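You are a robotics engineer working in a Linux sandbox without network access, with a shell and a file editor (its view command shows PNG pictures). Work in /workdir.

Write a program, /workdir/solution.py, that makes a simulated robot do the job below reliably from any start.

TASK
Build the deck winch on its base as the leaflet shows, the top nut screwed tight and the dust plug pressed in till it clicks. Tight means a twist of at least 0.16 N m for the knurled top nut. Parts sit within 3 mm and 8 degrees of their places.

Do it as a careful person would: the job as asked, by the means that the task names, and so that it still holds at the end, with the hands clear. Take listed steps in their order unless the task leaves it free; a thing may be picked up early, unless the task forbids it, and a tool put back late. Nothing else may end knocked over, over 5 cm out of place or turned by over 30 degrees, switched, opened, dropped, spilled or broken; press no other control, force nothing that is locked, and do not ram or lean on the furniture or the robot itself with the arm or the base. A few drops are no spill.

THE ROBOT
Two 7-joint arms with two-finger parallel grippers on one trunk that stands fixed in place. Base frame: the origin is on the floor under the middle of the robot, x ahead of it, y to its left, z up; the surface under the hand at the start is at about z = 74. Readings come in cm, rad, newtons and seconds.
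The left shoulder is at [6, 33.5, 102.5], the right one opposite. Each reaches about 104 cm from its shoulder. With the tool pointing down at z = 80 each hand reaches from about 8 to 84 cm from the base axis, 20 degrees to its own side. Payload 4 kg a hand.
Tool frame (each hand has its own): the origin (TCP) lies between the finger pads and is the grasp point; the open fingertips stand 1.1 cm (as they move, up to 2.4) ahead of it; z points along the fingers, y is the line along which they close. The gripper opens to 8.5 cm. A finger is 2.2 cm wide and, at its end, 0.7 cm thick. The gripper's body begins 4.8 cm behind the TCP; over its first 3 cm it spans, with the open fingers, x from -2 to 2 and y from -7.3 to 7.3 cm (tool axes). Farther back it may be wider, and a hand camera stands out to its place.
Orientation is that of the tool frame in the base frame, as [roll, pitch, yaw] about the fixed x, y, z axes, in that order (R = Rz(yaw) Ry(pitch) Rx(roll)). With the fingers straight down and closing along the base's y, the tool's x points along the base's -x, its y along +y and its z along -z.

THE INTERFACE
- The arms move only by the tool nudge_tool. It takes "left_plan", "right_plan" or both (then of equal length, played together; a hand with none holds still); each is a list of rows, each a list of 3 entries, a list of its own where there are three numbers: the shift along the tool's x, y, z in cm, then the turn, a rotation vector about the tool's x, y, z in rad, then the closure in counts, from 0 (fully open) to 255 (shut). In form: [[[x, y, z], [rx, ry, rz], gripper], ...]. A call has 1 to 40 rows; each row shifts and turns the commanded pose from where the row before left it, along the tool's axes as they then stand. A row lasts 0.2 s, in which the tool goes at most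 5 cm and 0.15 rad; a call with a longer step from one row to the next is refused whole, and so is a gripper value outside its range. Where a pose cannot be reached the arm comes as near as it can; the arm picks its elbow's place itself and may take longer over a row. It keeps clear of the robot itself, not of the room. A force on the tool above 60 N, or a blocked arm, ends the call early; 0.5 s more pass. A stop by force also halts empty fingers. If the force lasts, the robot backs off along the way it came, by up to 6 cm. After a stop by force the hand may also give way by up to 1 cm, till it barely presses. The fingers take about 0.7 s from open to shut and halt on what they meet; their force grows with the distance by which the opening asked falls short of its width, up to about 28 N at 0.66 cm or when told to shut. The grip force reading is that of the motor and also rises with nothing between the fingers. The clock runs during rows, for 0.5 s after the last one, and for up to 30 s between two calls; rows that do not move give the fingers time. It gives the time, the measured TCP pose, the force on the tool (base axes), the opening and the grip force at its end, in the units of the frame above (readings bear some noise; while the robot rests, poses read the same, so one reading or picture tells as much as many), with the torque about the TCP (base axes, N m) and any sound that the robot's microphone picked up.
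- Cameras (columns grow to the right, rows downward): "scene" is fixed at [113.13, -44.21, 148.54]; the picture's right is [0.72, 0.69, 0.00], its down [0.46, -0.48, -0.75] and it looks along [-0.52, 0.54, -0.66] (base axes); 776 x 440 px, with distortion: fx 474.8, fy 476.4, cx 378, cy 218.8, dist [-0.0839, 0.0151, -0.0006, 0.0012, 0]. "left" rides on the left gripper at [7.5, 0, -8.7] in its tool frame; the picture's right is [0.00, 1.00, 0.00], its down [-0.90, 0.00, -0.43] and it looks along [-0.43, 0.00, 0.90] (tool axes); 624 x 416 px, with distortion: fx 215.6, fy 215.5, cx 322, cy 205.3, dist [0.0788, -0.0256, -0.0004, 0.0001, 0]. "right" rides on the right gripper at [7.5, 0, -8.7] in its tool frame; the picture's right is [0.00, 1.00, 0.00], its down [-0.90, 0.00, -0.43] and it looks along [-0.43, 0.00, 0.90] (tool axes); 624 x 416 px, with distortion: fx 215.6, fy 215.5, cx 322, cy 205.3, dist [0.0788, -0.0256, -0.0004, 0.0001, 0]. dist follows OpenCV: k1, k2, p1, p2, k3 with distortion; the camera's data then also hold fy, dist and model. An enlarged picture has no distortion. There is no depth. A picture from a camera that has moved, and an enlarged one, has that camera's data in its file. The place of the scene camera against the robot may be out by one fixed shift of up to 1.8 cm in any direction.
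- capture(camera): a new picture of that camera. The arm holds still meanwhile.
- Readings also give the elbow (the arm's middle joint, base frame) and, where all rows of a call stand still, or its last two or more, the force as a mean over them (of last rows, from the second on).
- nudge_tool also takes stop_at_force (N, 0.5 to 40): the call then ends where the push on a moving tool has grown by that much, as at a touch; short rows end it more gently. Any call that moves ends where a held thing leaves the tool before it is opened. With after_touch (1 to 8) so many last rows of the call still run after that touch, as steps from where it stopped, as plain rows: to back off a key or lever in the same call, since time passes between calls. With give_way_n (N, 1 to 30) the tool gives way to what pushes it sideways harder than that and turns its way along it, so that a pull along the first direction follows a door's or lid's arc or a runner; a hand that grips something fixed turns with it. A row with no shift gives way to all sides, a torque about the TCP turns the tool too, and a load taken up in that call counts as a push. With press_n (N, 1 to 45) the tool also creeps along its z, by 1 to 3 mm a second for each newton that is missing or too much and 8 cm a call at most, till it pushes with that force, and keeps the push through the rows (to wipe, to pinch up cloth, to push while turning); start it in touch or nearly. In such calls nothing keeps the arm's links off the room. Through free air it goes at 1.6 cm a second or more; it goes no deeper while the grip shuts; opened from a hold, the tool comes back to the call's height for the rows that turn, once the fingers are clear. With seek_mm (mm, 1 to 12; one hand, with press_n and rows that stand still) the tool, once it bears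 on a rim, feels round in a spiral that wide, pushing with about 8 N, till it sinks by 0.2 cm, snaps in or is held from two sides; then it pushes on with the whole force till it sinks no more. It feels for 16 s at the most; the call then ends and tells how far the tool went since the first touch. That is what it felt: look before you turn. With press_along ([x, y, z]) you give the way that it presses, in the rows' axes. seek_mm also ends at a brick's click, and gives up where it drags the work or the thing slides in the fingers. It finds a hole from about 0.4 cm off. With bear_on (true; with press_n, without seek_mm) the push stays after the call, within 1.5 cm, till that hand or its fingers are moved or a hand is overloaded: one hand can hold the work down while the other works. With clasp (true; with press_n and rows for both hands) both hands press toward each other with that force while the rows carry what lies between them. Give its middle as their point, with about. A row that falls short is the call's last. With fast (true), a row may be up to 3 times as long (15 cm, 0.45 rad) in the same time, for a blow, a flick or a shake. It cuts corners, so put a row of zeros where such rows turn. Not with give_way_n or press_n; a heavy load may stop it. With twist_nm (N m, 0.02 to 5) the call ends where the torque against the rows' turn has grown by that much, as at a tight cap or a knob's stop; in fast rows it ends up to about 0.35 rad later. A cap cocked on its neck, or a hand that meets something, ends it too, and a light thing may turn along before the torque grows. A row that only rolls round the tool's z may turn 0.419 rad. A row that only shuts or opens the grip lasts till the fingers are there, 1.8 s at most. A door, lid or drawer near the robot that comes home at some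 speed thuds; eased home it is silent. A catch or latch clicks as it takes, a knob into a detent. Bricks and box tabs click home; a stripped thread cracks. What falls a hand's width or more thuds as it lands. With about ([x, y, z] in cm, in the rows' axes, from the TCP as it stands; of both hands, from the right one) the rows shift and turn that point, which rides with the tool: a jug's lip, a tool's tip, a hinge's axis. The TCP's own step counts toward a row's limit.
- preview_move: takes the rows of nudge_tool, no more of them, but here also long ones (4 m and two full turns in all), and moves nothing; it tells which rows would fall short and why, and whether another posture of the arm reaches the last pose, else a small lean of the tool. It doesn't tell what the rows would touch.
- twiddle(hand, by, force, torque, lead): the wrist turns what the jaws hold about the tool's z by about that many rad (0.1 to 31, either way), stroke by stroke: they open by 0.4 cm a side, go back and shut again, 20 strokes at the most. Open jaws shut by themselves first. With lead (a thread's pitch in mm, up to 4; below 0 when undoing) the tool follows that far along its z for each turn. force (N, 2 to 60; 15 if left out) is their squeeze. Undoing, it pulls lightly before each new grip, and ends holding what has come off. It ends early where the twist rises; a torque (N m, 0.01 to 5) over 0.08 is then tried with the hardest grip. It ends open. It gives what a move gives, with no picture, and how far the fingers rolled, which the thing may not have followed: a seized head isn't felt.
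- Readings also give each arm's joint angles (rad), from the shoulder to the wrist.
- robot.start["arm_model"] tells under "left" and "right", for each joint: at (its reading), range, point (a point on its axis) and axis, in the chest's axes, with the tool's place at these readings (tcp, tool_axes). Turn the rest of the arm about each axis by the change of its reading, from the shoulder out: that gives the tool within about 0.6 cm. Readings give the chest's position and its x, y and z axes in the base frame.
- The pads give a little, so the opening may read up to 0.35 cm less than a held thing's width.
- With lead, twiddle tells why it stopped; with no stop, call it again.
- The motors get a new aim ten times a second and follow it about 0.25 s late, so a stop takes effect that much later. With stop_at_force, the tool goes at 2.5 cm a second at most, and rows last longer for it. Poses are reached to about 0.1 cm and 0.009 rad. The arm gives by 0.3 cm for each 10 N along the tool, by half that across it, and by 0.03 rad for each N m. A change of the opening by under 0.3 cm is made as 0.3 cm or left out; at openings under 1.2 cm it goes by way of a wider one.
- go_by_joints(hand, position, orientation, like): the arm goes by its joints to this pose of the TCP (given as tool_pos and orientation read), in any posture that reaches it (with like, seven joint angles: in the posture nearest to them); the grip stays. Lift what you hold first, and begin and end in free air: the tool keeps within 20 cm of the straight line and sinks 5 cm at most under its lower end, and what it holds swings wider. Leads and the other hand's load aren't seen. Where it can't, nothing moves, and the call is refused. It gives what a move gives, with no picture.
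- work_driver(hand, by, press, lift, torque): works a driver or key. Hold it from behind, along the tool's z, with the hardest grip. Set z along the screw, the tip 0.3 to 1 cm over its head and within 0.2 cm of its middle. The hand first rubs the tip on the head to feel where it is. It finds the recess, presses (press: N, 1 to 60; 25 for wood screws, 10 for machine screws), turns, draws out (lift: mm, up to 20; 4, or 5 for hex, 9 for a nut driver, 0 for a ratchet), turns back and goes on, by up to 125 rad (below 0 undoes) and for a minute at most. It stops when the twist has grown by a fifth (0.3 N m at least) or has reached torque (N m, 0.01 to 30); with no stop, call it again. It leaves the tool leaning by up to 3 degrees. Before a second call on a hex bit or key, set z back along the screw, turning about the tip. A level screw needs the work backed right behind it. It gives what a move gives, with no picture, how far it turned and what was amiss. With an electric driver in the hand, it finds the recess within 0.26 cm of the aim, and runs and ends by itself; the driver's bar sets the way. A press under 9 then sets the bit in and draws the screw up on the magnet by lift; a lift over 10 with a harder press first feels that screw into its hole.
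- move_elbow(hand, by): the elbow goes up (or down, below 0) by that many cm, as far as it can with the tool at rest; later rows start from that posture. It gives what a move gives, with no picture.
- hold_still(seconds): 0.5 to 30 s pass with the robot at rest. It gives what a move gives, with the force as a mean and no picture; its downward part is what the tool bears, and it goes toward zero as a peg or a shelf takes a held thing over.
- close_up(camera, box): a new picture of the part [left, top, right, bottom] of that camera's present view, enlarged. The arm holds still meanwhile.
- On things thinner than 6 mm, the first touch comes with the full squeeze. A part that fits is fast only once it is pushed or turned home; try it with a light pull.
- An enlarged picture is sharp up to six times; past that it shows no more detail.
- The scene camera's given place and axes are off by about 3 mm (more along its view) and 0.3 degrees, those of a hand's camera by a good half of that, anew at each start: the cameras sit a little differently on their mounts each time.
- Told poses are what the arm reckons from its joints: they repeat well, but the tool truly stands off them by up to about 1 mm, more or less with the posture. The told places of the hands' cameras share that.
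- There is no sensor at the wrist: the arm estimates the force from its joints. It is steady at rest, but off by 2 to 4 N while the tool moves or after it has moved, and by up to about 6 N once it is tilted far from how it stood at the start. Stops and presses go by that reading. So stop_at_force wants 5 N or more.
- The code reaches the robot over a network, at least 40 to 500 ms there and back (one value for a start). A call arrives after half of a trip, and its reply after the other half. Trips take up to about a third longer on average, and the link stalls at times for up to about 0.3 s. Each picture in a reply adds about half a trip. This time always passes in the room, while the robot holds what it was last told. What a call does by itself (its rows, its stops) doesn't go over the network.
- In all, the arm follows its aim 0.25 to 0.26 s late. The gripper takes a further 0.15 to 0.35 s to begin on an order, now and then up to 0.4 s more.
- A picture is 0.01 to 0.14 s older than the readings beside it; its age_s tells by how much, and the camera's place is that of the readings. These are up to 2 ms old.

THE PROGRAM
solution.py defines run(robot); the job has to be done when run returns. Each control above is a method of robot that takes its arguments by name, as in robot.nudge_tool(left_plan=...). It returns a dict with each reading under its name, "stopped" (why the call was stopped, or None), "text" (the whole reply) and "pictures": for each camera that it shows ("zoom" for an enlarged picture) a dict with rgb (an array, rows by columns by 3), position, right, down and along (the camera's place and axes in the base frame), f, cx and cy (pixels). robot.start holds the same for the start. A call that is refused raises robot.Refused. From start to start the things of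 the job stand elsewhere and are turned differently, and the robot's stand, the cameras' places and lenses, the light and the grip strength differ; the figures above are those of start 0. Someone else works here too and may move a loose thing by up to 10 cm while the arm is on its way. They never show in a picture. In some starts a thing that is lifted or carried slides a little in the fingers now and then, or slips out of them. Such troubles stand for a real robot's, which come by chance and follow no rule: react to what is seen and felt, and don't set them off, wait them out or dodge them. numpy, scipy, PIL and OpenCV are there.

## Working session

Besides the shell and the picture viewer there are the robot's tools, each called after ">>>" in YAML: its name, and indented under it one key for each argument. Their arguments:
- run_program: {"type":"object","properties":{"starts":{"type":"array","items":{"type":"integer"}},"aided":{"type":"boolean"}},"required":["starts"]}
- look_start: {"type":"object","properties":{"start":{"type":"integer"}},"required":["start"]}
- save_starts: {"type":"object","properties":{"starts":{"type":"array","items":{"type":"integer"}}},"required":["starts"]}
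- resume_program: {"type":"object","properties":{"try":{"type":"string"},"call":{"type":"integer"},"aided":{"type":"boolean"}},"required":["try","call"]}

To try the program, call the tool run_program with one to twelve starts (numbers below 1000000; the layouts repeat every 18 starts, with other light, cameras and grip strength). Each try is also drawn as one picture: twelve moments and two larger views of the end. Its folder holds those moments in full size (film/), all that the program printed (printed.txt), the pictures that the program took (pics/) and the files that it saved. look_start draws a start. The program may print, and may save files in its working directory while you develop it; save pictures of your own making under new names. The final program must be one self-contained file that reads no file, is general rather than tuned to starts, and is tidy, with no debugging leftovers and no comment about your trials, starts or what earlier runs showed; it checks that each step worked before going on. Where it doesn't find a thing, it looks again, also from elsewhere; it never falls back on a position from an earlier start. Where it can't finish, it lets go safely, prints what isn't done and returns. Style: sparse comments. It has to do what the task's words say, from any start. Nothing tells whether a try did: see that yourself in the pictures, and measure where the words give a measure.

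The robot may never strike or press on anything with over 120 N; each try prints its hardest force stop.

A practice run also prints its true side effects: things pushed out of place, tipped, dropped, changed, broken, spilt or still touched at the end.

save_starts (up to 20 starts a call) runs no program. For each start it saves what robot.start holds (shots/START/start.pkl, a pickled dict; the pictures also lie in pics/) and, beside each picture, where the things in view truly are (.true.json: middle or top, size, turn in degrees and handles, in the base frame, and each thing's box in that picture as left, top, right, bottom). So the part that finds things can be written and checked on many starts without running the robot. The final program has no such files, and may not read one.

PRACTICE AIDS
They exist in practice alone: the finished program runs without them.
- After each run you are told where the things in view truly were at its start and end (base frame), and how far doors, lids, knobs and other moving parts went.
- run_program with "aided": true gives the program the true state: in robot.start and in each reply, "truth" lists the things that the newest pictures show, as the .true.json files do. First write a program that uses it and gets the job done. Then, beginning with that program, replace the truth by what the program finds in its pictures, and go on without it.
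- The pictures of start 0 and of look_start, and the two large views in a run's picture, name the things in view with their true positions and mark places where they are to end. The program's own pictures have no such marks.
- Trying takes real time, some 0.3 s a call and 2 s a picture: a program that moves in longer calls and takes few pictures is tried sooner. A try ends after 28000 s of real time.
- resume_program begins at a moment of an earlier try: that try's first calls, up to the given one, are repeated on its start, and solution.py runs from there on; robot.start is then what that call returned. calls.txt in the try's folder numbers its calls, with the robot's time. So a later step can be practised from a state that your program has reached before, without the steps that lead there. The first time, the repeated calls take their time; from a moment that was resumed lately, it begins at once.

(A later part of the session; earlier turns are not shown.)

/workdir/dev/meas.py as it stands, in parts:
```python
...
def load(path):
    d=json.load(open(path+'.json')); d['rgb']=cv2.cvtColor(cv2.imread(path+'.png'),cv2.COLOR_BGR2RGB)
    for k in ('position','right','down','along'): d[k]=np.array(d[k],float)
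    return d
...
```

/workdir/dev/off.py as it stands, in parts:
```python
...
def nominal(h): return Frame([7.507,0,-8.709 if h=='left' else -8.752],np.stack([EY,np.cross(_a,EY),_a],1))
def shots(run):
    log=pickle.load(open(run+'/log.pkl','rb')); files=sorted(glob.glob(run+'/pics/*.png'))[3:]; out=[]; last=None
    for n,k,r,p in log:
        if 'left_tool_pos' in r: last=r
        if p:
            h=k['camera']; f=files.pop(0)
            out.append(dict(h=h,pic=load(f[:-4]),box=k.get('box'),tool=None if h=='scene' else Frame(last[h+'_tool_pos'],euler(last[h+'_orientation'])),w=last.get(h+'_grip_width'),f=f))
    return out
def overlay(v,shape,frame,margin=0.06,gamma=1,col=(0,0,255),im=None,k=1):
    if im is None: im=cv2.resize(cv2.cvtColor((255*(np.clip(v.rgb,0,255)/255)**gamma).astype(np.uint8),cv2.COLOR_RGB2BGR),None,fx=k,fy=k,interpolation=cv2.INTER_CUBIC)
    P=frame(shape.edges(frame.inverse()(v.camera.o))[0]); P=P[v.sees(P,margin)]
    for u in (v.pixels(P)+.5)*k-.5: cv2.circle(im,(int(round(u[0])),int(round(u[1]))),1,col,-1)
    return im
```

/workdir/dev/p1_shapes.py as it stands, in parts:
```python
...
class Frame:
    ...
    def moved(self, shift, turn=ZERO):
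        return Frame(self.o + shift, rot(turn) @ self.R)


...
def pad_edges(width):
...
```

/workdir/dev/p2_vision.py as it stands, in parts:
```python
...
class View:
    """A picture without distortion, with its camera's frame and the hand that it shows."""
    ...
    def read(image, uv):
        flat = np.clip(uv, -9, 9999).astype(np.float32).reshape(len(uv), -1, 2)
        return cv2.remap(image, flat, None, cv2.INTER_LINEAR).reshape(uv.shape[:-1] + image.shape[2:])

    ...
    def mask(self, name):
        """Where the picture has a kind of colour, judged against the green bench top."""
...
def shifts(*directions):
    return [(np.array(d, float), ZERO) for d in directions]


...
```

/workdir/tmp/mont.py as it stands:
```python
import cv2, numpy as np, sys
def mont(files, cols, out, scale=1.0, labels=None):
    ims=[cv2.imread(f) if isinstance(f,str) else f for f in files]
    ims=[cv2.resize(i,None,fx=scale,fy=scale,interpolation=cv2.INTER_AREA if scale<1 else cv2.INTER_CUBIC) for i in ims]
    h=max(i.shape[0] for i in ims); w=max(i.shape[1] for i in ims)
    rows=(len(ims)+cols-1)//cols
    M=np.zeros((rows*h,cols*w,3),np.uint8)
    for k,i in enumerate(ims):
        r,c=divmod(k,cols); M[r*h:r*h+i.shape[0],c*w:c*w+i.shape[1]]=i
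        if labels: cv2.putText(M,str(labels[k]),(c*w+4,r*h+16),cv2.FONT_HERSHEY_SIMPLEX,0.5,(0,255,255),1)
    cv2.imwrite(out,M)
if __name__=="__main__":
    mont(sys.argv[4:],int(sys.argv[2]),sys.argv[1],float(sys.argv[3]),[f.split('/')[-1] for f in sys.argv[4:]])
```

>>> run_program:
  starts: [21,22,23,24,25,26,27,28]

```text
start 21: the program ran to its end; ended at 70 s after 52 calls; force stops 0; side effects: none; picture: runs/019_start21/film.png
truly, at the start (base frame, cm): gear pin middle [51.8, -15.3, 75.2], turned 14.0 degrees; winch gear middle [68.8, 7.8, 74.6], turned -125.0 degrees; roller bearing middle [65.5, 29.9, 74.9], turned 155.0 degrees; gear pin middle [49.1, 6.8, 75.2], turned -148.0 degrees; winch gear middle [76.1, 15.9, 74.6], turned -163.0 degrees; roller bearing middle [42.6, 7.4, 74.9], turned 135.0 degrees; thrust washer middle [64.0, 18.0, 75.0], turned -90.0 degrees; bearing spacer middle [71.0, -0.8, 74.6], turned 2.0 degrees; winch drum middle [64.9, -41.9, 77.5], turned 173.0 degrees; drive shaft middle [69.9, -7.7, 77.2], turned -49.0 degrees; knurled top nut middle [51.7, -9.2, 74.7], turned -114.0 degrees; dust plug middle [74.2, 26.2, 74.9], turned -78.0 degrees
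truly, at the end (base frame, cm): gear pin middle [51.8, -15.3, 75.2], turned 14.0 degrees; winch gear middle [68.8, 7.8, 74.6], turned -125.0 degrees; roller bearing middle [65.5, 29.9, 74.9], turned 155.0 degrees; gear pin middle [49.1, 6.8, 75.2], turned -148.0 degrees; winch gear middle [76.1, 15.9, 74.6], turned -163.0 degrees; roller bearing middle [42.6, 7.4, 74.9], turned 135.0 degrees; thrust washer middle [64.0, 18.0, 75.0], turned -90.0 degrees; bearing spacer middle [71.0, -0.8, 74.6], turned 2.0 degrees; winch drum middle [64.9, -41.9, 77.5], turned 173.0 degrees; drive shaft middle [69.9, -7.7, 77.2], turned -49.0 degrees; knurled top nut middle [51.7, -9.2, 74.7], turned -114.0 degrees; dust plug middle [74.2, 26.2, 74.9], turned -78.0 degrees
jaw left 165 3.04 0.0 t 24.8 F [0.4, 1.8, 0.7]
jaw left 0 8.49 0.0 t 28.4 F [0.4, 1.8, 0.7]
jaw right 165 2.97 0.2 t 56.5 F [1.6, -0.7, -0.7]
jaw right 0 8.51 0.0 t 59.9 F [1.6, -0.6, -0.8]

start 22: the program ran to its end; ended at 74 s after 52 calls; force stops 0; side effects: none; picture: runs/019_start22/film.png
truly, at the start (base frame, cm): gear pin middle [54.3, -6.0, 75.2], turned 109.0 degrees; winch gear middle [78.6, 10.1, 74.6], turned -14.0 degrees; roller bearing middle [62.1, 26.9, 74.9], turned 69.0 degrees; gear pin middle [74.2, -8.9, 75.2], turned -10.0 degrees; winch gear middle [72.3, 17.9, 74.6], turned 5.0 degrees; roller bearing middle [44.9, 26.1, 74.9], turned -118.0 degrees; thrust washer middle [63.3, 17.9, 75.0], turned -91.0 degrees; bearing spacer middle [58.5, 0.4, 74.6], turned -63.0 degrees; winch drum middle [59.5, -36.2, 77.5], turned 87.0 degrees; drive shaft middle [56.3, -20.7, 77.2], turned -155.0 degrees; knurled top nut middle [49.7, -11.1, 74.7], turned 100.0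 degrees; dust plug middle [78.0, 24.2, 74.9], turned 175.0 degrees
truly, at the end (base frame, cm): gear pin middle [54.3, -6.0, 75.2], turned 109.0 degrees; winch gear middle [78.6, 10.1, 74.6], turned -14.0 degrees; roller bearing middle [62.1, 26.9, 74.9], turned 69.0 degrees; gear pin middle [74.2, -8.9, 75.2], turned -10.0 degrees; winch gear middle [72.3, 17.9, 74.6], turned 5.0 degrees; roller bearing middle [44.9, 26.1, 74.9], turned -118.0 degrees; thrust washer middle [63.3, 17.9, 75.0], turned -91.0 degrees; bearing spacer middle [58.5, 0.4, 74.6], turned -63.0 degrees; winch drum middle [59.5, -36.2, 77.5], turned 87.0 degrees; drive shaft middle [56.3, -20.7, 77.2], turned -155.0 degrees; knurled top nut middle [49.7, -11.1, 74.7], turned 100.0 degrees; dust plug middle [78.0, 24.2, 74.9], turned 175.0 degrees
jaw left 165 3.03 0.0 t 26.4 F [0.7, -0.3, 2.3]
jaw left 0 8.47 0.1 t 30.2 F [0.6, -0.3, 2.3]
jaw right 165 3.03 0.0 t 59.6 F [0.0, 1.9, -1.1]
jaw right 0 8.47 0.1 t 63.6 F [0.1, 2.0, -1.0]

start 23: the program ran to its end; ended at 69 s after 52 calls; force stops 0; side effects: none; picture: runs/019_start23/film.png
truly, at the start (base frame, cm): gear pin middle [52.5, 17.1, 75.2], turned -134.0 degrees; winch gear middle [72.6, 25.6, 74.6], turned 64.0 degrees; roller bearing middle [67.2, -4.5, 74.9], turned -132.0 degrees; gear pin middle [56.4, 17.7, 75.2], turned 28.0 degrees; winch gear middle [58.9, -19.9, 74.6], turned -84.0 degrees; roller bearing middle [86.6, -4.2, 74.9], turned -94.0 degrees; thrust washer middle [66.4, -13.0, 75.0], turned 87.0 degrees; bearing spacer middle [57.6, 9.8, 74.6], turned 137.0 degrees; winch drum middle [63.3, 47.3, 77.5], turned -161.0 degrees; drive shaft middle [55.8, 1.1, 77.2], turned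 81.0 degrees; knurled top nut middle [80.3, 7.9, 74.7], turned 66.0 degrees; dust plug middle [49.6, -11.6, 74.9], turned 56.0 degrees; winch leaflet middle [36.8, 20.2, 87.3], turned 91.0 degrees; glove box middle [29.0, -33.0, 77.0], turned 93.0 degrees
truly, at the end (base frame, cm): gear pin middle [52.5, 17.1, 75.2], turned -134.0 degrees; winch gear middle [72.6, 25.6, 74.6], turned 64.0 degrees; roller bearing middle [67.2, -4.5, 74.9], turned -132.0 degrees; gear pin middle [56.4, 17.7, 75.2], turned 28.0 degrees; winch gear middle [58.9, -19.9, 74.6], turned -84.0 degrees; roller bearing middle [86.6, -4.2, 74.9], turned -94.0 degrees; thrust washer middle [66.4, -13.0, 75.0], turned 87.0 degrees; bearing spacer middle [57.6, 9.8, 74.6], turned 137.0 degrees; winch drum middle [63.3, 47.3, 77.5], turned -161.0 degrees; drive shaft middle [55.8, 1.1, 77.2], turned 81.0 degrees; knurled top nut middle [80.3, 7.9, 74.7], turned 66.0 degrees; dust plug middle [49.6, -11.6, 74.9], turned 56.0 degrees; winch leaflet middle [36.8, 20.2, 87.3], turned 91.0 degrees; glove box middle [29.0, -33.0, 77.0], turned 93.0 degrees
jaw left 165 3.0 0.0 t 23.9 F [-1.5, 0.7, 0.4]
jaw left 0 8.53 0.2 t 27.0 F [-1.5, 0.6, 0.5]
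jaw right 165 3.0 0.1 t 56.1 F [-0.6, -0.8, -0.1]
jaw right 0 8.53 0.1 t 59.4 F [-0.6, -0.7, -0.1]

start 24: the program ran to its end; ended at 69 s after 52 calls; force stops 0; side effects: none; picture: runs/019_start24/film.png
truly, at the start (base frame, cm): gear pin middle [75.1, 6.0, 75.2], turned 47.0 degrees; winch gear middle [63.9, 30.6, 74.6], turned -83.0 degrees; roller bearing middle [43.4, 11.2, 74.9], turned -136.0 degrees; gear pin middle [72.2, 14.4, 75.2], turned -10.0 degrees; winch gear middle [45.6, -2.4, 74.6], turned -34.0 degrees; roller bearing middle [46.9, 19.2, 74.9], turned -33.0 degrees; thrust washer middle [64.0, 18.0, 75.0], turned -90.0 degrees; bearing spacer middle [66.2, 11.8, 74.6], turned 158.0 degrees; winch drum middle [62.1, -47.4, 77.5], turned -4.0 degrees; drive shaft middle [47.7, -13.1, 77.2], turned -144.0 degrees; knurled top nut middle [54.2, -30.4, 74.7], turned 102.0 degrees; dust plug middle [70.6, -8.6, 74.9], turned -133.0 degrees; winch leaflet middle [90.6, -14.1, 87.3], turned -81.0 degrees
truly, at the end (base frame, cm): gear pin middle [75.1, 6.0, 75.2], turned 47.0 degrees; winch gear middle [63.9, 30.6, 74.6], turned -83.0 degrees; roller bearing middle [43.4, 11.2, 74.9], turned -136.0 degrees; gear pin middle [72.2, 14.4, 75.2], turned -10.0 degrees; winch gear middle [45.6, -2.4, 74.6], turned -34.0 degrees; roller bearing middle [46.9, 19.2, 74.9], turned -33.0 degrees; thrust washer middle [64.0, 18.0, 75.0], turned -90.0 degrees; bearing spacer middle [66.2, 11.8, 74.6], turned 158.0 degrees; winch drum middle [62.1, -47.4, 77.5], turned -4.0 degrees; drive shaft middle [47.7, -13.1, 77.2], turned -144.0 degrees; knurled top nut middle [54.2, -30.4, 74.7], turned 102.0 degrees; dust plug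 middle [70.6, -8.6, 74.9], turned -133.0 degrees
jaw left 165 3.04 0.2 t 24.1 F [-0.5, -1.9, -0.2]
jaw left 0 8.53 0.0 t 27.5 F [-0.5, -1.9, -0.2]
jaw right 165 3.0 0.0 t 55.5 F [0.2, 0.2, 1.8]
jaw right 0 8.53 0.1 t 58.7 F [0.2, 0.2, 1.8]

start 25: the program ran to its end; ended at 78 s after 52 calls; force stops 0; side effects: none; picture: runs/019_start25/film.png
truly, at the start (base frame, cm): gear pin middle [51.0, -11.9, 75.2], turned -36.0 degrees; winch gear middle [61.7, -0.4, 74.6], turned 11.0 degrees; roller bearing middle [44.1, 21.0, 74.9], turned 117.0 degrees; gear pin middle [67.5, -3.2, 75.2], turned 109.0 degrees; winch gear middle [76.2, -4.2, 74.6], turned 157.0 degrees; roller bearing middle [79.2, 19.1, 74.9], turned -158.0 degrees; thrust washer middle [63.9, 18.0, 75.0], turned -88.0 degrees; bearing spacer middle [46.0, -1.8, 74.6], turned 78.0 degrees; winch drum middle [56.5, -35.0, 77.5], turned -68.0 degrees; drive shaft middle [65.1, -20.5, 77.2], turned 25.0 degrees; knurled top nut middle [78.7, -20.3, 74.7], turned -138.0 degrees; dust plug middle [48.6, 13.1, 74.9], turned -58.0 degrees
truly, at the end (base frame, cm): gear pin middle [51.0, -11.9, 75.2], turned -36.0 degrees; winch gear middle [61.7, -0.4, 74.6], turned 11.0 degrees; roller bearing middle [44.1, 21.0, 74.9], turned 117.0 degrees; gear pin middle [67.5, -3.2, 75.2], turned 109.0 degrees; winch gear middle [76.2, -4.2, 74.6], turned 157.0 degrees; roller bearing middle [79.2, 19.1, 74.9], turned -158.0 degrees; thrust washer middle [63.9, 18.0, 75.0], turned -88.0 degrees; bearing spacer middle [46.0, -1.8, 74.6], turned 78.0 degrees; winch drum middle [56.5, -35.0, 77.5], turned -68.0 degrees; drive shaft middle [65.1, -20.5, 77.2], turned 25.0 degrees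; knurled top nut middle [78.7, -20.3, 74.7], turned -138.0 degrees; dust plug middle [48.6, 13.1, 74.9], turned -58.0 degrees
jaw left 165 3.04 0.1 t 28.0 F [-0.5, 1.1, -0.1]
jaw left 0 8.48 0.0 t 32.0 F [-0.7, 1.1, -0.2]
jaw right 165 2.94 0.1 t 63.2 F [-0.8, -2.7, -0.8]
jaw right 0 8.48 0.1 t 67.2 F [-0.9, -2.6, -0.8]

start 26: the program ran to its end; ended at 62 s after 52 calls; force stops 0; side effects: none; picture: runs/019_start26/film.png
truly, at the start (base frame, cm): gear pin middle [68.1, 4.9, 75.2], turned 123.0 degrees; winch gear middle [81.2, 10.4, 74.6], turned 93.0 degrees; roller bearing middle [45.6, 15.9, 74.9], turned -131.0 degrees; gear pin middle [54.5, -11.8, 75.2], turned -163.0 degrees; winch gear middle [57.8, -3.2, 74.6], turned -26.0 degrees; roller bearing middle [48.8, 2.3, 74.9], turned 48.0 degrees; thrust washer middle [64.0, 18.0, 75.0], turned -90.0 degrees; bearing spacer middle [73.6, 5.9, 74.6], turned -32.0 degrees; winch drum middle [57.1, -26.5, 77.5], turned 52.0 degrees; drive shaft middle [69.7, -14.9, 77.2], turned 105.0 degrees; knurled top nut middle [47.0, -7.4, 74.7], turned 108.0 degrees; dust plug middle [64.3, 8.2, 74.9], turned 110.0 degrees; winch leaflet middle [87.1, -23.2, 87.3], turned -77.0 degrees
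truly, at the end (base frame, cm): gear pin middle [68.1, 4.9, 75.2], turned 123.0 degrees; winch gear middle [81.2, 10.4, 74.6], turned 93.0 degrees; roller bearing middle [45.6, 15.9, 74.9], turned -131.0 degrees; gear pin middle [54.5, -11.8, 75.2], turned -163.0 degrees; winch gear middle [57.8, -3.2, 74.6], turned -26.0 degrees; roller bearing middle [48.8, 2.3, 74.9], turned 48.0 degrees; thrust washer middle [64.0, 18.0, 75.0], turned -90.0 degrees; bearing spacer middle [73.6, 5.9, 74.6], turned -32.0 degrees; winch drum middle [57.1, -26.5, 77.5], turned 52.0 degrees; drive shaft middle [69.7, -14.9, 77.2], turned 105.0 degrees; knurled top nut middle [47.0, -7.4, 74.7], turned 108.0 degrees; dust plug middle [64.3, 8.2, 74.9], turned 110.0 degrees
jaw left 165 2.99 0.0 t 22.3 F [-0.1, -2.6, 0.3]
jaw left 0 8.53 0.1 t 24.9 F [-0.1, -2.6, 0.3]
jaw right 165 3.03 0.1 t 50.6 F [-2.0, -1.1, 1.4]
jaw right 0 8.53 0.1 t 53.1 F [-2.1, -1.1, 1.2]

start 27: the program ran to its end; ended at 69 s after 52 calls; force stops 0; side effects: none; picture: runs/019_start27/film.png
truly, at the start (base frame, cm): gear pin middle [62.9, 5.8, 75.2], turned 114.0 degrees; winch gear middle [62.9, 36.1, 74.6], turned -79.0 degrees; roller bearing middle [45.4, 25.8, 74.9], turned 144.0 degrees; gear pin middle [66.0, -13.2, 75.2], turned -29.0 degrees; winch gear middle [41.6, 9.2, 74.6], turned 143.0 degrees; roller bearing middle [72.9, 0.6, 74.9], turned 48.0 degrees; thrust washer middle [64.0, 28.0, 75.0], turned -90.0 degrees; bearing spacer middle [76.7, -10.0, 74.6], turned -38.0 degrees; winch drum middle [62.9, -27.2, 77.5], turned 176.0 degrees; drive shaft middle [63.8, -17.5, 77.2], turned -123.0 degrees; knurled top nut middle [50.1, -6.2, 74.7], turned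 -43.0 degrees; dust plug middle [66.1, 18.9, 74.9], turned -15.0 degrees
truly, at the end (base frame, cm): gear pin middle [62.9, 5.8, 75.2], turned 114.0 degrees; winch gear middle [62.9, 36.1, 74.6], turned -79.0 degrees; roller bearing middle [45.4, 25.8, 74.9], turned 144.0 degrees; gear pin middle [66.0, -13.2, 75.2], turned -29.0 degrees; winch gear middle [41.6, 9.2, 74.6], turned 143.0 degrees; roller bearing middle [72.9, 0.6, 74.9], turned 48.0 degrees; thrust washer middle [64.0, 28.0, 75.0], turned -90.0 degrees; bearing spacer middle [76.7, -10.0, 74.6], turned -38.0 degrees; winch drum middle [62.9, -27.2, 77.5], turned 176.0 degrees; drive shaft middle [63.8, -17.5, 77.2], turned -123.0 degrees; knurled top nut middle [50.1, -6.2, 74.7], turned -43.0 degrees; dust plug middle [66.1, 18.9, 74.9], turned -15.0 degrees
jaw left 165 3.0 0.1 t 23.4 F [-1.0, 0.1, -0.2]
jaw left 0 8.51 0.0 t 26.6 F [-1.2, 0.1, -0.2]
jaw right 165 3.05 0.1 t 55.8 F [-1.6, 1.7, 0.1]
jaw right 0 8.51 0.1 t 59.1 F [-1.6, 1.7, 0.1]

start 28: the program ran to its end; ended at 67 s after 52 calls; force stops 0; side effects: none; picture: runs/019_start28/film.png
truly, at the start (base frame, cm): gear pin middle [57.7, -29.2, 75.2], turned 125.0 degrees; winch gear middle [86.7, -29.7, 74.6], turned 135.0 degrees; roller bearing middle [80.0, -8.2, 74.9], turned 18.0 degrees; gear pin middle [60.0, 5.6, 75.2], turned -33.0 degrees; winch gear middle [74.0, -36.3, 74.6], turned 115.0 degrees; roller bearing middle [57.3, -14.1, 74.9], turned -63.0 degrees; thrust washer middle [66.0, -28.0, 75.0], turned 90.0 degrees; bearing spacer middle [45.6, -31.1, 74.6], turned -116.0 degrees; winch drum middle [62.7, 35.6, 77.5], turned -107.0 degrees; drive shaft middle [53.6, 6.9,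 77.2], turned 23.0 degrees; knurled top nut middle [47.9, 24.9, 74.7], turned -16.0 degrees; dust plug middle [65.2, -21.7, 74.9], turned 135.0 degrees; winch leaflet middle [34.8, -1.6, 87.3], turned 84.0 degrees
truly, at the end (base frame, cm): gear pin middle [57.7, -29.2, 75.2], turned 125.0 degrees; winch gear middle [86.7, -29.7, 74.6], turned 135.0 degrees; roller bearing middle [80.0, -8.2, 74.9], turned 18.0 degrees; gear pin middle [60.0, 5.6, 75.2], turned -33.0 degrees; winch gear middle [74.0, -36.3, 74.6], turned 115.0 degrees; roller bearing middle [57.3, -14.1, 74.9], turned -63.0 degrees; thrust washer middle [66.0, -28.0, 75.0], turned 90.0 degrees; bearing spacer middle [45.6, -31.1, 74.6], turned -116.0 degrees; winch drum middle [62.7, 35.6, 77.5], turned -107.0 degrees; drive shaft middle [53.6, 6.9, 77.2], turned 23.0 degrees; knurled top nut middle [47.9, 24.9, 74.7], turned -16.0 degrees; dust plug middle [65.2, -21.7, 74.9], turned 135.0 degrees; glove box middle [29.0, -48.0, 77.0], turned 93.0 degrees; screw box middle [29.0, 54.0, 76.9], turned 84.0 degrees; winch leaflet middle [34.8, -1.6, 87.3], turned 84.0 degrees
jaw left 165 2.99 0.0 t 22.9 F [-0.5, 0.6, -0.7]
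jaw left 0 8.53 0.0 t 26.2 F [-0.6, 0.6, -0.7]
jaw right 165 2.96 0.2 t 53.7 F [-1.2, -1.5, -0.7]
jaw right 0 8.53 0.1 t 56.9 F [-1.2, -1.5, -0.7]
```

```bash
cd /workdir
python3 - <<'EOF'
import json,glob
for s in range(18):
    T={}
    for f in glob.glob(f'/workdir/shots/{s}/pics/*.true.json'):
        for t in json.load(open(f))['things']: T[(t['name'],tuple(t['centre']))]=t
    print(s,len([k for k in T if k[0] not in('winch leaflet','glove box','screw box')]),[(t['centre'][:2],t['yaw']) for k,t in T.items() if 'leaf' in k[0] or 'washer' in k[0]])
EOF
```

```text
0 12 [([66.0, -18.0], 90.0), ([34.4, 7.4], 83.0)]
1 12 [([59.0, 23.0], -90.0), ([89.8, -19.1], -84.0)]
2 12 [([65.9, -18.0], 86.0), ([37.5, 19.2], 92.0)]
3 12 [([64.0, 18.0], -90.0)]
4 12 [([63.3, 17.9], -91.0)]
5 12 [([66.4, -13.0], 87.0), ([36.8, 20.2], 91.0)]
6 12 [([64.0, 18.0], -90.0)]
7 12 [([63.9, 18.0], -88.0)]
8 12 [([64.0, 18.0], -90.0), ([87.1, -23.2], -77.0)]
9 12 [([64.0, 28.0], -90.0)]
10 12 [([66.0, -28.0], 90.0), ([34.8, -1.6], 84.0)]
11 12 [([59.0, 23.0], -90.0)]
12 12 [([59.0, 23.0], -90.0)]
13 12 [([64.0, 28.0], -90.0)]
14 12 [([66.0, -18.0], 90.0), ([37.6, 16.3], 89.0)]
15 12 [([59.0, 12.9], -91.0)]
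16 12 [([66.0, -23.0], 90.0), ([36.3, -4.6], 91.0)]
17 12 [([59.0, 23.0], -90.0)]
```

>>> run_program:
  starts: [29,30,31,32,33,34,35]

```text
start 29: the program ran to its end; ended at 59 s after 52 calls; force stops 0; side effects: none; picture: runs/020_start29/film.png
truly, at the start (base frame, cm): gear pin middle [33.4, 1.9, 75.2], turned 60.0 degrees; winch gear middle [71.8, 17.2, 74.6], turned -16.0 degrees; roller bearing middle [62.8, 10.3, 74.9], turned -97.0 degrees; gear pin middle [48.2, 12.4, 75.2], turned -71.0 degrees; winch gear middle [56.9, -16.8, 74.6], turned 148.0 degrees; roller bearing middle [74.4, -23.3, 74.9], turned 149.0 degrees; thrust washer middle [59.0, 23.0, 75.0], turned -90.0 degrees; bearing spacer middle [71.9, -3.9, 74.6], turned 142.0 degrees; winch drum middle [63.5, -38.1, 77.5], turned -111.0 degrees; drive shaft middle [63.1, -21.9, 77.2], turned 40.0 degrees; knurled top nut middle [56.3, -25.8, 74.7], turned 134.0 degrees; dust plug middle [53.9, 1.6, 74.9], turned -32.0 degrees
truly, at the end (base frame, cm): gear pin middle [33.4, 1.9, 75.2], turned 60.0 degrees; winch gear middle [71.8, 17.2, 74.6], turned -16.0 degrees; roller bearing middle [62.8, 10.3, 74.9], turned -97.0 degrees; gear pin middle [48.2, 12.4, 75.2], turned -71.0 degrees; winch gear middle [56.9, -16.8, 74.6], turned 148.0 degrees; roller bearing middle [74.4, -23.3, 74.9], turned 149.0 degrees; thrust washer middle [59.0, 23.0, 75.0], turned -90.0 degrees; bearing spacer middle [71.9, -3.9, 74.6], turned 142.0 degrees; winch drum middle [63.5, -38.1, 77.5], turned -111.0 degrees; drive shaft middle [63.1, -21.9, 77.2], turned 40.0 degrees; knurled top nut middle [56.3, -25.8, 74.7], turned 134.0 degrees; dust plug middle [53.9, 1.6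, 74.9], turned -32.0 degrees
jaw left 165 3.03 0.0 t 20.3 F [-1.0, 0.5, 1.0]
jaw left 0 8.53 0.1 t 23.3 F [-1.0, 0.5, 1.0]
jaw right 165 3.03 0.2 t 47.3 F [-0.2, 2.1, 1.0]
jaw right 0 8.53 0.0 t 50.3 F [0.1, 2.0, 1.0]

start 30: the program ran to its end; ended at 71 s after 52 calls; force stops 0; side effects: none; picture: runs/020_start30/film.png
truly, at the start (base frame, cm): gear pin middle [33.2, 10.8, 75.2], turned -1.0 degrees; winch gear middle [64.5, 1.5, 74.6], turned -107.0 degrees; roller bearing middle [70.6, -5.3, 74.9], turned 31.0 degrees; gear pin middle [45.8, -8.5, 75.2], turned -67.0 degrees; winch gear middle [60.4, 8.1, 74.6], turned 129.0 degrees; roller bearing middle [68.2, -14.3, 74.9], turned 164.0 degrees; thrust washer middle [59.0, 23.0, 75.0], turned -90.0 degrees; bearing spacer middle [38.8, -11.7, 74.6], turned 2.0 degrees; winch drum middle [54.7, -37.2, 77.5], turned -156.0 degrees; drive shaft middle [70.4, -23.4, 77.2], turned -24.0 degrees; knurled top nut middle [69.2, -42.6, 74.7], turned 19.0 degrees; dust plug middle [53.3, 15.9, 75.0], turned 17.0 degrees
truly, at the end (base frame, cm): gear pin middle [33.2, 10.8, 75.2], turned -1.0 degrees; winch gear middle [64.5, 1.5, 74.6], turned -107.0 degrees; roller bearing middle [70.6, -5.3, 74.9], turned 31.0 degrees; gear pin middle [45.8, -8.5, 75.2], turned -67.0 degrees; winch gear middle [60.4, 8.1, 74.6], turned 129.0 degrees; roller bearing middle [68.2, -14.3, 74.9], turned 164.0 degrees; thrust washer middle [59.0, 23.0, 75.0], turned -90.0 degrees; bearing spacer middle [38.8, -11.7, 74.6], turned 2.0 degrees; winch drum middle [54.7, -37.2, 77.5], turned -156.0 degrees; drive shaft middle [70.4, -23.4, 77.2], turned -24.0 degrees; knurled top nut middle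 [69.2, -42.6, 74.7], turned 19.0 degrees; dust plug middle [53.3, 15.9, 75.0], turned 17.0 degrees
jaw left 165 3.0 0.1 t 26.3 F [0.9, 0.5, -0.7]
jaw left 0 8.52 0.0 t 29.5 F [0.7, 0.8, -2.1]
jaw right 165 2.95 0.0 t 57.4 F [-0.4, 0.4, -0.1]
jaw right 0 8.52 0.1 t 61.0 F [-0.5, 0.4, -0.1]

start 31: the program ran to its end; ended at 72 s after 52 calls; force stops 0; side effects: none; picture: runs/020_start31/film.png
truly, at the start (base frame, cm): gear pin middle [41.1, 7.9, 75.2], turned -149.0 degrees; winch gear middle [68.4, 10.7, 74.6], turned 44.0 degrees; roller bearing middle [79.3, 2.7, 74.9], turned -120.0 degrees; gear pin middle [48.2, 11.2, 75.2], turned -133.0 degrees; winch gear middle [78.5, 36.6, 74.6], turned 77.0 degrees; roller bearing middle [53.2, 7.2, 74.9], turned -119.0 degrees; thrust washer middle [64.0, 28.0, 75.0], turned -90.0 degrees; bearing spacer middle [39.6, 21.3, 74.6], turned 39.0 degrees; winch drum middle [47.7, -8.6, 77.5], turned -116.0 degrees; drive shaft middle [78.6, -26.7, 77.2], turned -60.0 degrees; knurled top nut middle [63.1, -13.8, 74.7], turned 173.0 degrees; dust plug middle [37.5, 6.9, 74.9], turned 4.0 degrees
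truly, at the end (base frame, cm): gear pin middle [41.1, 7.9, 75.2], turned -149.0 degrees; winch gear middle [68.4, 10.7, 74.6], turned 44.0 degrees; roller bearing middle [79.3, 2.7, 74.9], turned -120.0 degrees; gear pin middle [48.2, 11.2, 75.2], turned -133.0 degrees; winch gear middle [78.5, 36.6, 74.6], turned 77.0 degrees; roller bearing middle [53.2, 7.2, 74.9], turned -119.0 degrees; thrust washer middle [64.0, 28.0, 75.0], turned -90.0 degrees; bearing spacer middle [39.6, 21.3, 74.6], turned 39.0 degrees; winch drum middle [47.7, -8.6, 77.5], turned -116.0 degrees; drive shaft middle [78.6, -26.7, 77.2], turned -60.0 degrees; knurled top nut middle [63.1, -13.8, 74.7], turned 173.0 degrees; dust plug middle [37.5, 6.9, 74.9], turned 4.0 degrees
jaw left 165 3.01 0.0 t 25.1 F [0.1, 1.4, 0.4]
jaw left 0 8.51 0.1 t 28.5 F [0.1, 1.4, 0.4]
jaw right 165 3.01 0.1 t 58.1 F [-1.0, 0.3, 0.2]
jaw right 0 8.51 0.0 t 61.4 F [-1.2, 0.5, 0.3]

start 32: the program ran to its end; ended at 62 s after 52 calls; force stops 0; side effects: none; picture: runs/020_start32/film.png
truly, at the start (base frame, cm): gear pin middle [69.7, -27.9, 75.2], turned 33.0 degrees; winch gear middle [64.9, -8.7, 74.6], turned 158.0 degrees; roller bearing middle [91.3, -6.2, 74.9], turned -15.0 degrees; gear pin middle [63.7, 20.5, 75.2], turned 100.0 degrees; winch gear middle [82.2, 9.4, 74.6], turned -157.0 degrees; roller bearing middle [52.0, 0.4, 74.9], turned -118.0 degrees; thrust washer middle [66.0, -18.0, 75.0], turned 90.0 degrees; bearing spacer middle [58.6, -19.6, 74.6], turned 159.0 degrees; winch drum middle [59.7, 40.0, 77.5], turned -115.0 degrees; drive shaft middle [66.3, 26.6, 77.2], turned -7.0 degrees; knurled top nut middle [54.6, 7.8, 74.7], turned 51.0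 degrees; dust plug middle [62.4, 1.4, 74.9], turned 146.0 degrees; winch leaflet middle [37.6, 16.3, 87.3], turned 89.0 degrees; glove box middle [29.0, -38.0, 77.0], turned 93.0 degrees
truly, at the end (base frame, cm): gear pin middle [69.7, -27.9, 75.2], turned 33.0 degrees; winch gear middle [64.9, -8.7, 74.6], turned 158.0 degrees; roller bearing middle [91.3, -6.2, 74.9], turned -15.0 degrees; gear pin middle [63.7, 20.5, 75.2], turned 100.0 degrees; winch gear middle [82.2, 9.4, 74.6], turned -157.0 degrees; roller bearing middle [52.0, 0.4, 74.9], turned -118.0 degrees; thrust washer middle [66.0, -18.0, 75.0], turned 90.0 degrees; bearing spacer middle [58.6, -19.6, 74.6], turned 159.0 degrees; winch drum middle [59.7, 40.0, 77.5], turned -115.0 degrees; drive shaft middle [66.3, 26.6, 77.2], turned -7.0 degrees; knurled top nut middle [54.6, 7.8, 74.7], turned 51.0 degrees; dust plug middle [62.4, 1.4, 74.9], turned 146.0 degrees; winch leaflet middle [37.6, 16.3, 87.3], turned 89.0 degrees; glove box middle [29.0, -38.0, 77.0], turned 93.0 degrees; screw box middle [29.0, 64.0, 76.9], turned 84.0 degrees
jaw left 165 3.04 0.1 t 22.4 F [-3.4, 1.6, 2.1]
jaw left 0 8.53 0.1 t 25.3 F [-3.4, 1.5, 2.1]
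jaw right 165 3.0 0.1 t 50.2 F [-0.1, 2.1, 0.8]
jaw right 0 8.48 0.0 t 53.0 F [0.0, 2.1, 0.7]

start 33: the program ran to its end; ended at 79 s after 52 calls; force stops 0; side effects: none; picture: runs/020_start33/film.png
truly, at the start (base frame, cm): gear pin middle [61.2, 19.7, 75.2], turned -12.0 degrees; winch gear middle [66.7, 4.7, 74.6], turned -111.0 degrees; roller bearing middle [67.3, 24.9, 74.9], turned 15.0 degrees; gear pin middle [46.4, -10.4, 75.2], turned -13.0 degrees; winch gear middle [72.0, -16.1, 74.6], turned 170.0 degrees; roller bearing middle [53.2, -7.1, 74.9], turned -163.0 degrees; thrust washer middle [59.0, 12.9, 75.0], turned -91.0 degrees; bearing spacer middle [68.2, -23.8, 74.6], turned -109.0 degrees; winch drum middle [60.5, -43.3, 77.5], turned -3.0 degrees; drive shaft middle [48.5, -18.1, 77.2], turned -161.0 degrees; knurled top nut middle [41.3, -19.4, 74.7], turned -128.0 degrees; dust plug middle [42.1, -4.6, 74.9], turned 94.0 degrees
truly, at the end (base frame, cm): gear pin middle [61.2, 19.7, 75.2], turned -12.0 degrees; winch gear middle [66.7, 4.7, 74.6], turned -111.0 degrees; roller bearing middle [67.3, 24.9, 74.9], turned 15.0 degrees; gear pin middle [46.4, -10.4, 75.2], turned -13.0 degrees; winch gear middle [72.0, -16.1, 74.6], turned 170.0 degrees; roller bearing middle [53.2, -7.1, 74.9], turned -163.0 degrees; thrust washer middle [59.0, 12.9, 75.0], turned -91.0 degrees; bearing spacer middle [68.2, -23.8, 74.6], turned -109.0 degrees; winch drum middle [60.5, -43.3, 77.5], turned -3.0 degrees; drive shaft middle [48.5, -18.1, 77.2], turned -161.0 degrees; knurled top nut middle [41.3, -19.4, 74.7], turned -128.0 degrees; dust plug middle [42.1, -4.6, 74.9], turned 94.0 degrees
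jaw left 165 2.96 0.0 t 29.0 F [1.2, 0.1, -0.2]
jaw left 0 8.52 0.0 t 32.7 F [1.2, 0.3, -0.4]
jaw right 165 3.0 0.1 t 64.0 F [-0.3, -1.4, 0.8]
jaw right 0 8.52 0.0 t 67.6 F [-0.4, -1.4, 0.8]

start 34: the program ran to its end; ended at 79 s after 52 calls; force stops 0; side effects: none; picture: runs/020_start34/film.png
truly, at the start (base frame, cm): gear pin middle [68.9, 22.4, 75.2], turned 88.0 degrees; winch gear middle [76.7, 7.8, 74.6], turned -179.0 degrees; roller bearing middle [56.8, -21.5, 74.9], turned 174.0 degrees; gear pin middle [51.9, -26.0, 75.2], turned 4.0 degrees; winch gear middle [79.5, 1.2, 74.6], turned 169.0 degrees; roller bearing middle [81.2, -27.7, 74.9], turned -32.0 degrees; thrust washer middle [66.0, -23.0, 75.0], turned 90.0 degrees; bearing spacer middle [57.5, -10.1, 74.6], turned 6.0 degrees; winch drum middle [59.1, 40.8, 77.5], turned -28.0 degrees; drive shaft middle [58.9, 5.9, 77.2], turned -33.0 degrees; knurled top nut middle [46.9, 26.5, 74.7], turned 10.0 degrees; dust plug middle [51.8, 12.3, 74.9], turned -130.0 degrees; winch leaflet middle [36.3, -4.6, 87.3], turned 91.0 degrees; glove box middle [29.0, -43.0, 77.0], turned 93.0 degrees
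truly, at the end (base frame, cm): gear pin middle [68.9, 22.4, 75.2], turned 88.0 degrees; winch gear middle [76.7, 7.8, 74.6], turned -179.0 degrees; roller bearing middle [56.8, -21.5, 74.9], turned 174.0 degrees; gear pin middle [51.9, -26.0, 75.2], turned 4.0 degrees; winch gear middle [79.5, 1.2, 74.6], turned 169.0 degrees; roller bearing middle [81.2, -27.7, 74.9], turned -32.0 degrees; thrust washer middle [66.0, -23.0, 75.0], turned 90.0 degrees; bearing spacer middle [57.5, -10.1, 74.6], turned 6.0 degrees; winch drum middle [59.1, 40.8, 77.5], turned -28.0 degrees; drive shaft middle [58.9, 5.9, 77.2], turned -33.0 degrees; knurled top nut middle [46.9, 26.5, 74.7], turned 10.0 degrees; dust plug middle [51.8, 12.3, 74.9], turned -130.0 degrees; glove box middle [29.0, -43.0, 77.0], turned 93.0 degrees; screw box middle [29.0, 59.0, 76.9], turned 84.0 degrees; winch leaflet middle [36.3, -4.6, 87.3], turned 91.0 degrees
jaw left 165 3.0 0.0 t 26.8 F [0.4, 1.6, 0.9]
jaw left 0 8.53 0.0 t 30.4 F [0.5, 1.7, 0.8]
jaw right 165 3.0 0.1 t 63.7 F [-1.9, 0.7, -0.7]
jaw right 0 8.53 0.0 t 67.5 F [-1.9, 0.7, -0.7]

start 35: the program ran to its end; ended at 84 s after 52 calls; force stops 0; side effects: none; picture: runs/020_start35/film.png
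truly, at the start (base frame, cm): gear pin middle [45.8, 18.4, 75.2], turned -141.0 degrees; winch gear middle [74.9, 21.0, 74.6], turned -115.0 degrees; roller bearing middle [58.6, 13.7, 74.9], turned 155.0 degrees; gear pin middle [40.9, 10.9, 75.2], turned 31.0 degrees; winch gear middle [43.4, -4.6, 74.6], turned 42.0 degrees; roller bearing middle [71.8, 1.3, 74.9], turned 149.0 degrees; thrust washer middle [59.0, 23.0, 75.0], turned -90.0 degrees; bearing spacer middle [62.1, 31.0, 74.6], turned 59.0 degrees; winch drum middle [63.9, -31.5, 77.5], turned 38.0 degrees; drive shaft middle [61.1, -21.2, 77.2], turned -92.0 degrees; knurled top nut middle [71.6, -8.4, 74.7], turned 73.0 degrees; dust plug middle [65.4, 9.4, 74.9], turned -30.0 degrees
truly, at the end (base frame, cm): gear pin middle [45.8, 18.4, 75.2], turned -141.0 degrees; winch gear middle [74.9, 21.0, 74.6], turned -115.0 degrees; roller bearing middle [58.6, 13.7, 74.9], turned 155.0 degrees; gear pin middle [40.9, 10.9, 75.2], turned 31.0 degrees; winch gear middle [43.4, -4.6, 74.6], turned 42.0 degrees; roller bearing middle [71.8, 1.3, 74.9], turned 149.0 degrees; thrust washer middle [59.0, 23.0, 75.0], turned -90.0 degrees; bearing spacer middle [62.1, 31.0, 74.6], turned 59.0 degrees; winch drum middle [63.9, -31.5, 77.5], turned 38.0 degrees; drive shaft middle [61.1, -21.2, 77.2], turned -92.0 degrees; knurled top nut middle [71.6, -8.4, 74.7], turned 73.0 degrees; dust plug middle [65.4, 9.4, 74.9], turned -30.0 degrees
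jaw left 165 3.01 0.1 t 29.8 F [0.8, -0.1, 1.8]
jaw left 0 8.5 0.0 t 34.0 F [0.6, -0.1, 1.8]
jaw right 165 3.04 0.1 t 68.5 F [1.4, -1.0, -0.1]
jaw right 0 8.5 0.0 t 72.7 F [1.4, -1.3, -0.1]
```

```bash
cd /workdir && cat >> dev/off.py <<'EOF'
RUNS={int(d.split('start')[1])%18:d for d in glob.glob('/workdir/runs/007_*')+glob.glob('/workdir/runs/019_*')+glob.glob('/workdir/runs/020_*')}
def truth(s):
    T={}
    for f in glob.glob(f'/workdir/shots/{s%18}/pics/*.true.json'):
        for t in json.load(open(f))['things']: T[(t['name'],tuple(t['centre']))]=t
    return list(T.values())
def bgr(v,gamma=1): return cv2.cvtColor((255*(np.clip(v.rgb,0,255)/255)**gamma).astype(np.uint8),cv2.COLOR_RGB2BGR)
EOF
cat > tmp/t1.py <<'EOF'
exec(open('/workdir/dev/off.py').read())
ims=[]
for s in range(18):
    res={}
    for sh in shots(RUNS[s]):
        if sh['box'] and sh['box'][1]>150:
            m=nominal(sh['h']); v=View(sh['pic'],m,None); t=time.time()
            c=[fit([v],pad_edges(sh['w']),Frame(m.R[:,2]*d),shifts(*m.R.T),0.5) for d in (-.6,-.4,-.2,0,.2,.4,.6)]
            fr,sup=max(c,key=lambda a:a[1])
            res.setdefault(sh['h'],[]).append((-m.R.T@fr.o,round(sup,2)))
            if s in(3,4) and sh['h']=='left': ims.append(overlay(v,pad_edges(sh['w']),fr,gamma=.55,k=1.25))
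    for h,(a,b) in res.items(): print(s,h,*a,*b,'diff',b[0]-a[0])
mont(ims,2,'/workdir/tmp/a.png')
EOF
python3 tmp/t1.py
```

```text
0 left [-0.112  0.063 -0.135] 0.72 [-0.119  0.076 -0.089] 0.54 diff [-0.006  0.013  0.047]
0 right [0.187 0.085 0.171] 0.69 [0.178 0.099 0.2  ] 0.48 diff [-0.009  0.014  0.029]
1 left [ 0.181 -0.124  0.012] 0.76 [ 0.179 -0.129 -0.024] 0.65 diff [-0.001 -0.004 -0.037]
1 right [-0.007 -0.131 -0.222] 0.71 [-0.019 -0.134 -0.245] 0.66 diff [-0.013 -0.003 -0.023]
2 left [-0.079 -0.079 -0.122] 0.69 [-0.08  -0.078 -0.149] 0.6 diff [-0.001  0.001 -0.027]
2 right [ 0.002 -0.141  0.409] 0.7 [-0.005 -0.134  0.424] 0.6 diff [-0.007  0.007  0.015]
3 left [-0.106 -0.004 -0.252] 0.66 [-0.108  0.006 -0.283] 0.66 diff [-0.002  0.009 -0.031]
3 right [-0.104 -0.081  0.294] 0.74 [-0.102 -0.1    0.177] 0.69 diff [ 0.002 -0.019 -0.118]
4 left [-0.068 -0.098  0.031] 0.68 [-0.068 -0.102 -0.03 ] 0.71 diff [ 0.    -0.003 -0.061]
4 right [ 0.096 -0.002  0.175] 0.67 [ 0.088 -0.012  0.096] 0.56 diff [-0.008 -0.009 -0.079]
5 left [-0.051 -0.09  -0.506] 0.65 [-0.052 -0.086 -0.508] 0.6 diff [-0.001  0.004 -0.002]
5 right [-0.042 -0.159  0.307] 0.72 [-0.043 -0.154  0.314] 0.64 diff [-0.002  0.005  0.006]
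6 left [ 0.146  0.022 -0.195] 0.68 [ 0.14   0.008 -0.294] 0.68 diff [-0.006 -0.014 -0.099]
6 right [-0.072 -0.055 -0.044] 0.79 [-0.07  -0.055 -0.05 ] 0.63 diff [ 0.002 -0.    -0.006]
7 left [-0.062 -0.1    0.054] 0.71 [-0.063 -0.102 -0.002] 0.71 diff [-0.001 -0.003 -0.056]
7 right [-0.058 -0.171  0.214] 0.64 [-0.057 -0.183  0.129] 0.58 diff [ 0.001 -0.013 -0.085]
8 left [0.007 0.015 0.237] 0.71 [-0.001  0.016  0.221] 0.62 diff [-0.009  0.001 -0.016]
8 right [ 0.006  0.01  -0.138] 0.76 [-0.005 -0.009 -0.209] 0.66 diff [-0.011 -0.019 -0.071]
9 left [ 0.021  0.076 -0.062] 0.71 [ 0.017  0.055 -0.183] 0.69 diff [-0.005 -0.021 -0.122]
9 right [0.086 0.224 0.077] 0.72 [0.084 0.236 0.049] 0.67 diff [-0.002  0.012 -0.028]
10 left [-0.068  0.002  0.088] 0.68 [-0.078  0.014  0.111] 0.52 diff [-0.01   0.012  0.024]
10 right [ 0.004 -0.085 -0.252] 0.68 [-0.002 -0.087 -0.264] 0.61 diff [-0.006 -0.002 -0.011]
11 left [0.022 0.002 0.052] 0.75 [ 0.015 -0.004  0.   ] 0.64 diff [-0.006 -0.006 -0.051]
11 right [-0.114 -0.094 -0.19 ] 0.71 [-0.115 -0.102 -0.236] 0.6 diff [-0.001 -0.008 -0.046]
12 left [0.151 0.133 0.182] 0.74 [0.152 0.126 0.113] 0.67 diff [ 0.001 -0.007 -0.069]
12 right [-0.031  0.094 -0.013] 0.71 [-0.041  0.087 -0.073] 0.61 diff [-0.009 -0.007 -0.06 ]
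13 left [0.002 0.003 0.271] 0.64 [ 0.003 -0.014  0.143] 0.64 diff [ 0.001 -0.017 -0.128]
13 right [-0.106 -0.056  0.074] 0.71 [-0.11  -0.055  0.034] 0.71 diff [-0.004  0.002 -0.04 ]
14 left [-0.011  0.101 -0.268] 0.63 [-0.011  0.092 -0.337] 0.59 diff [-0.    -0.009 -0.069]
14 right [ 0.085 -0.141  0.051] 0.68 [ 0.082 -0.139  0.023] 0.65 diff [-0.003  0.002 -0.028]
15 left [-0.031 -0.158  0.139] 0.64 [-0.038 -0.159  0.07 ] 0.62 diff [-0.007 -0.002 -0.068]
15 right [-0.223 -0.133  0.109] 0.73 [-0.224 -0.142  0.047] 0.67 diff [-0.001 -0.009 -0.061]
16 left [ 0.062  0.159 -0.109] 0.73 [ 0.065  0.163 -0.099] 0.65 diff [0.003 0.005 0.01 ]
16 right [-0.197  0.048 -0.408] 0.74 [-0.2    0.055 -0.371] 0.61 diff [-0.003  0.007  0.036]
17 left [-0.082  0.128 -0.272] 0.68 [-0.084  0.144 -0.254] 0.67 diff [-0.002  0.017  0.018]
17 right [ 0.188 -0.018 -0.359] 0.71 [ 0.186 -0.023 -0.425] 0.68 diff [-0.002 -0.005 -0.066]
```

View /workdir/tmp/a.png

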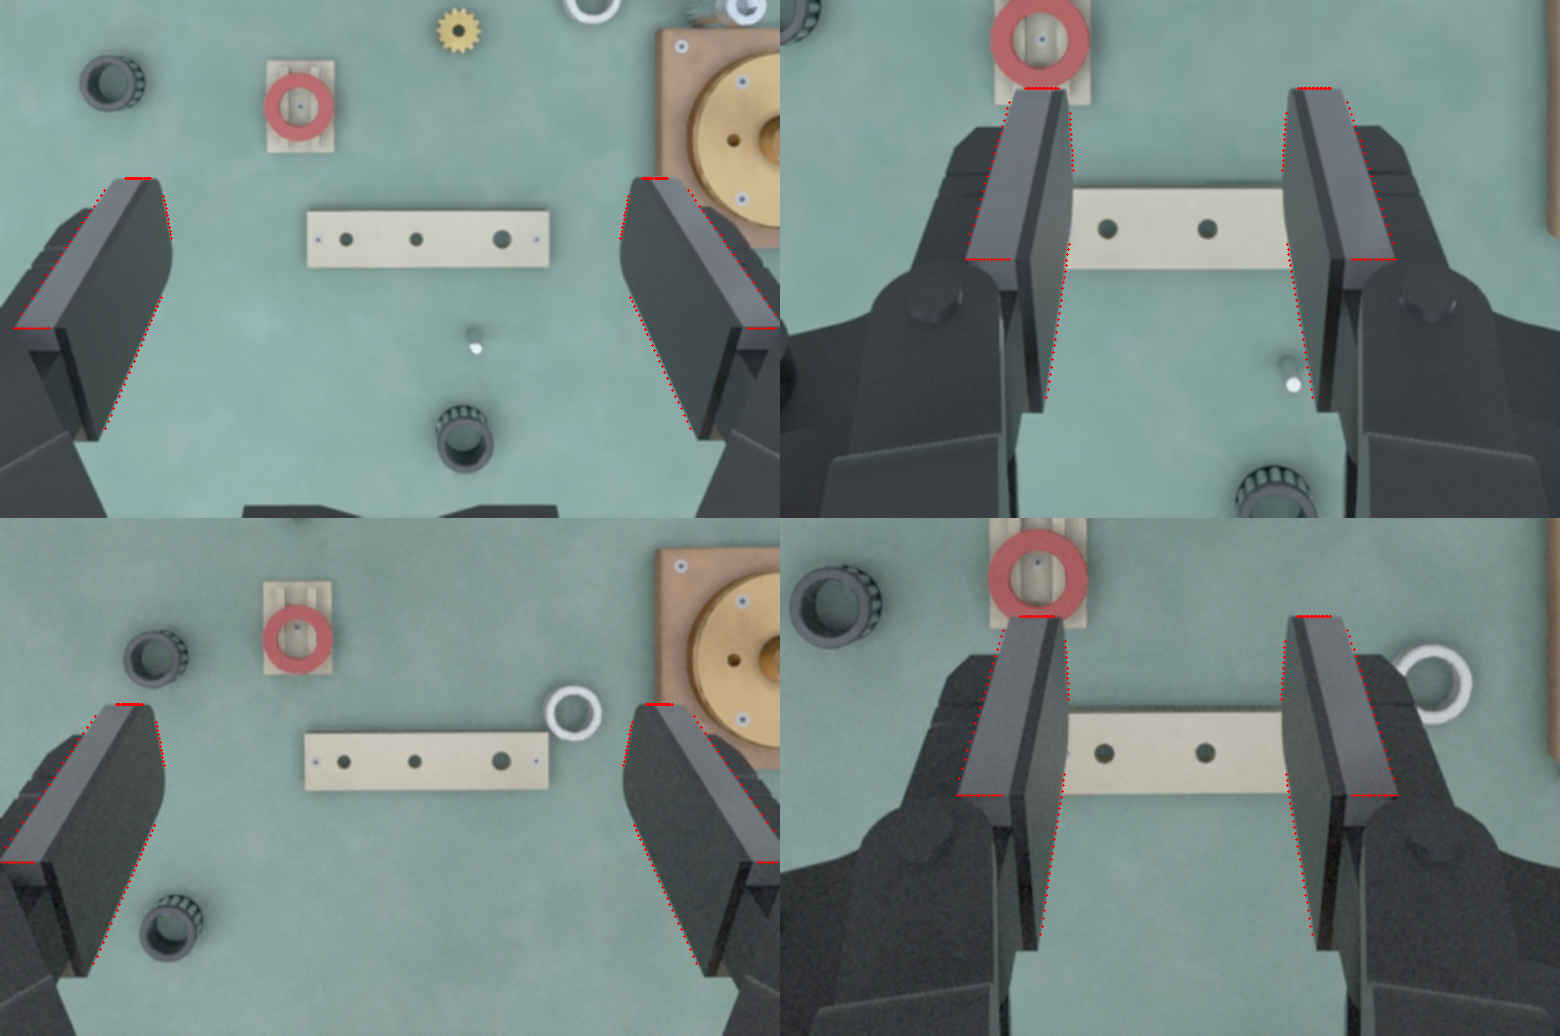

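```bash
cd /workdir && cat >> dev/off.py <<'EOF'
def survey_views(s):
    S=shots(RUNS[s]); M={}; V=[]
    for sh in S:
        if sh['box'] and sh['box'][1]==190:
            m=nominal(sh['h']); v=View(sh['pic'],m,None)
            fr,sup=max([fit([v],pad_edges(OPEN),Frame(m.R[:,2]*d),shifts(*m.R.T),0.5) for d in (-.6,-.3,0,.3,.6)],key=lambda a:a[1])
            M[sh['h']]=m.moved(-fr.o)
    for sh in S:
        if not(sh['box'] and sh['box'][1]>150):
            v=View(sh['pic'],sh['tool']@M[sh['h']],sh['tool']); v.h=sh['h']; V.append(v)
    return V
EOF
cat > tmp/t3.py <<'EOF'
exec(open('/workdir/dev/off.py').read())
cols={'bench':(0,90,0),'bare':(200,120,0),'white':(255,255,255),'black':(255,0,255),'brass':(0,200,255),'red':(0,0,255)}
ims=[]
for s,i in ((0,5),(3,5),(7,11),(13,3),(16,13),(9,4)):
    v=survey_views(s)[i]; m=np.zeros(v.rgb.shape,np.uint8)
    for k,c in cols.items(): m[v.mask(k)>.5]=c
    ims+=[bgr(v),m]
mont(ims,4,'tmp/a.png',0.7)
EOF
python3 tmp/t3.py
```

```text
(no output)
```

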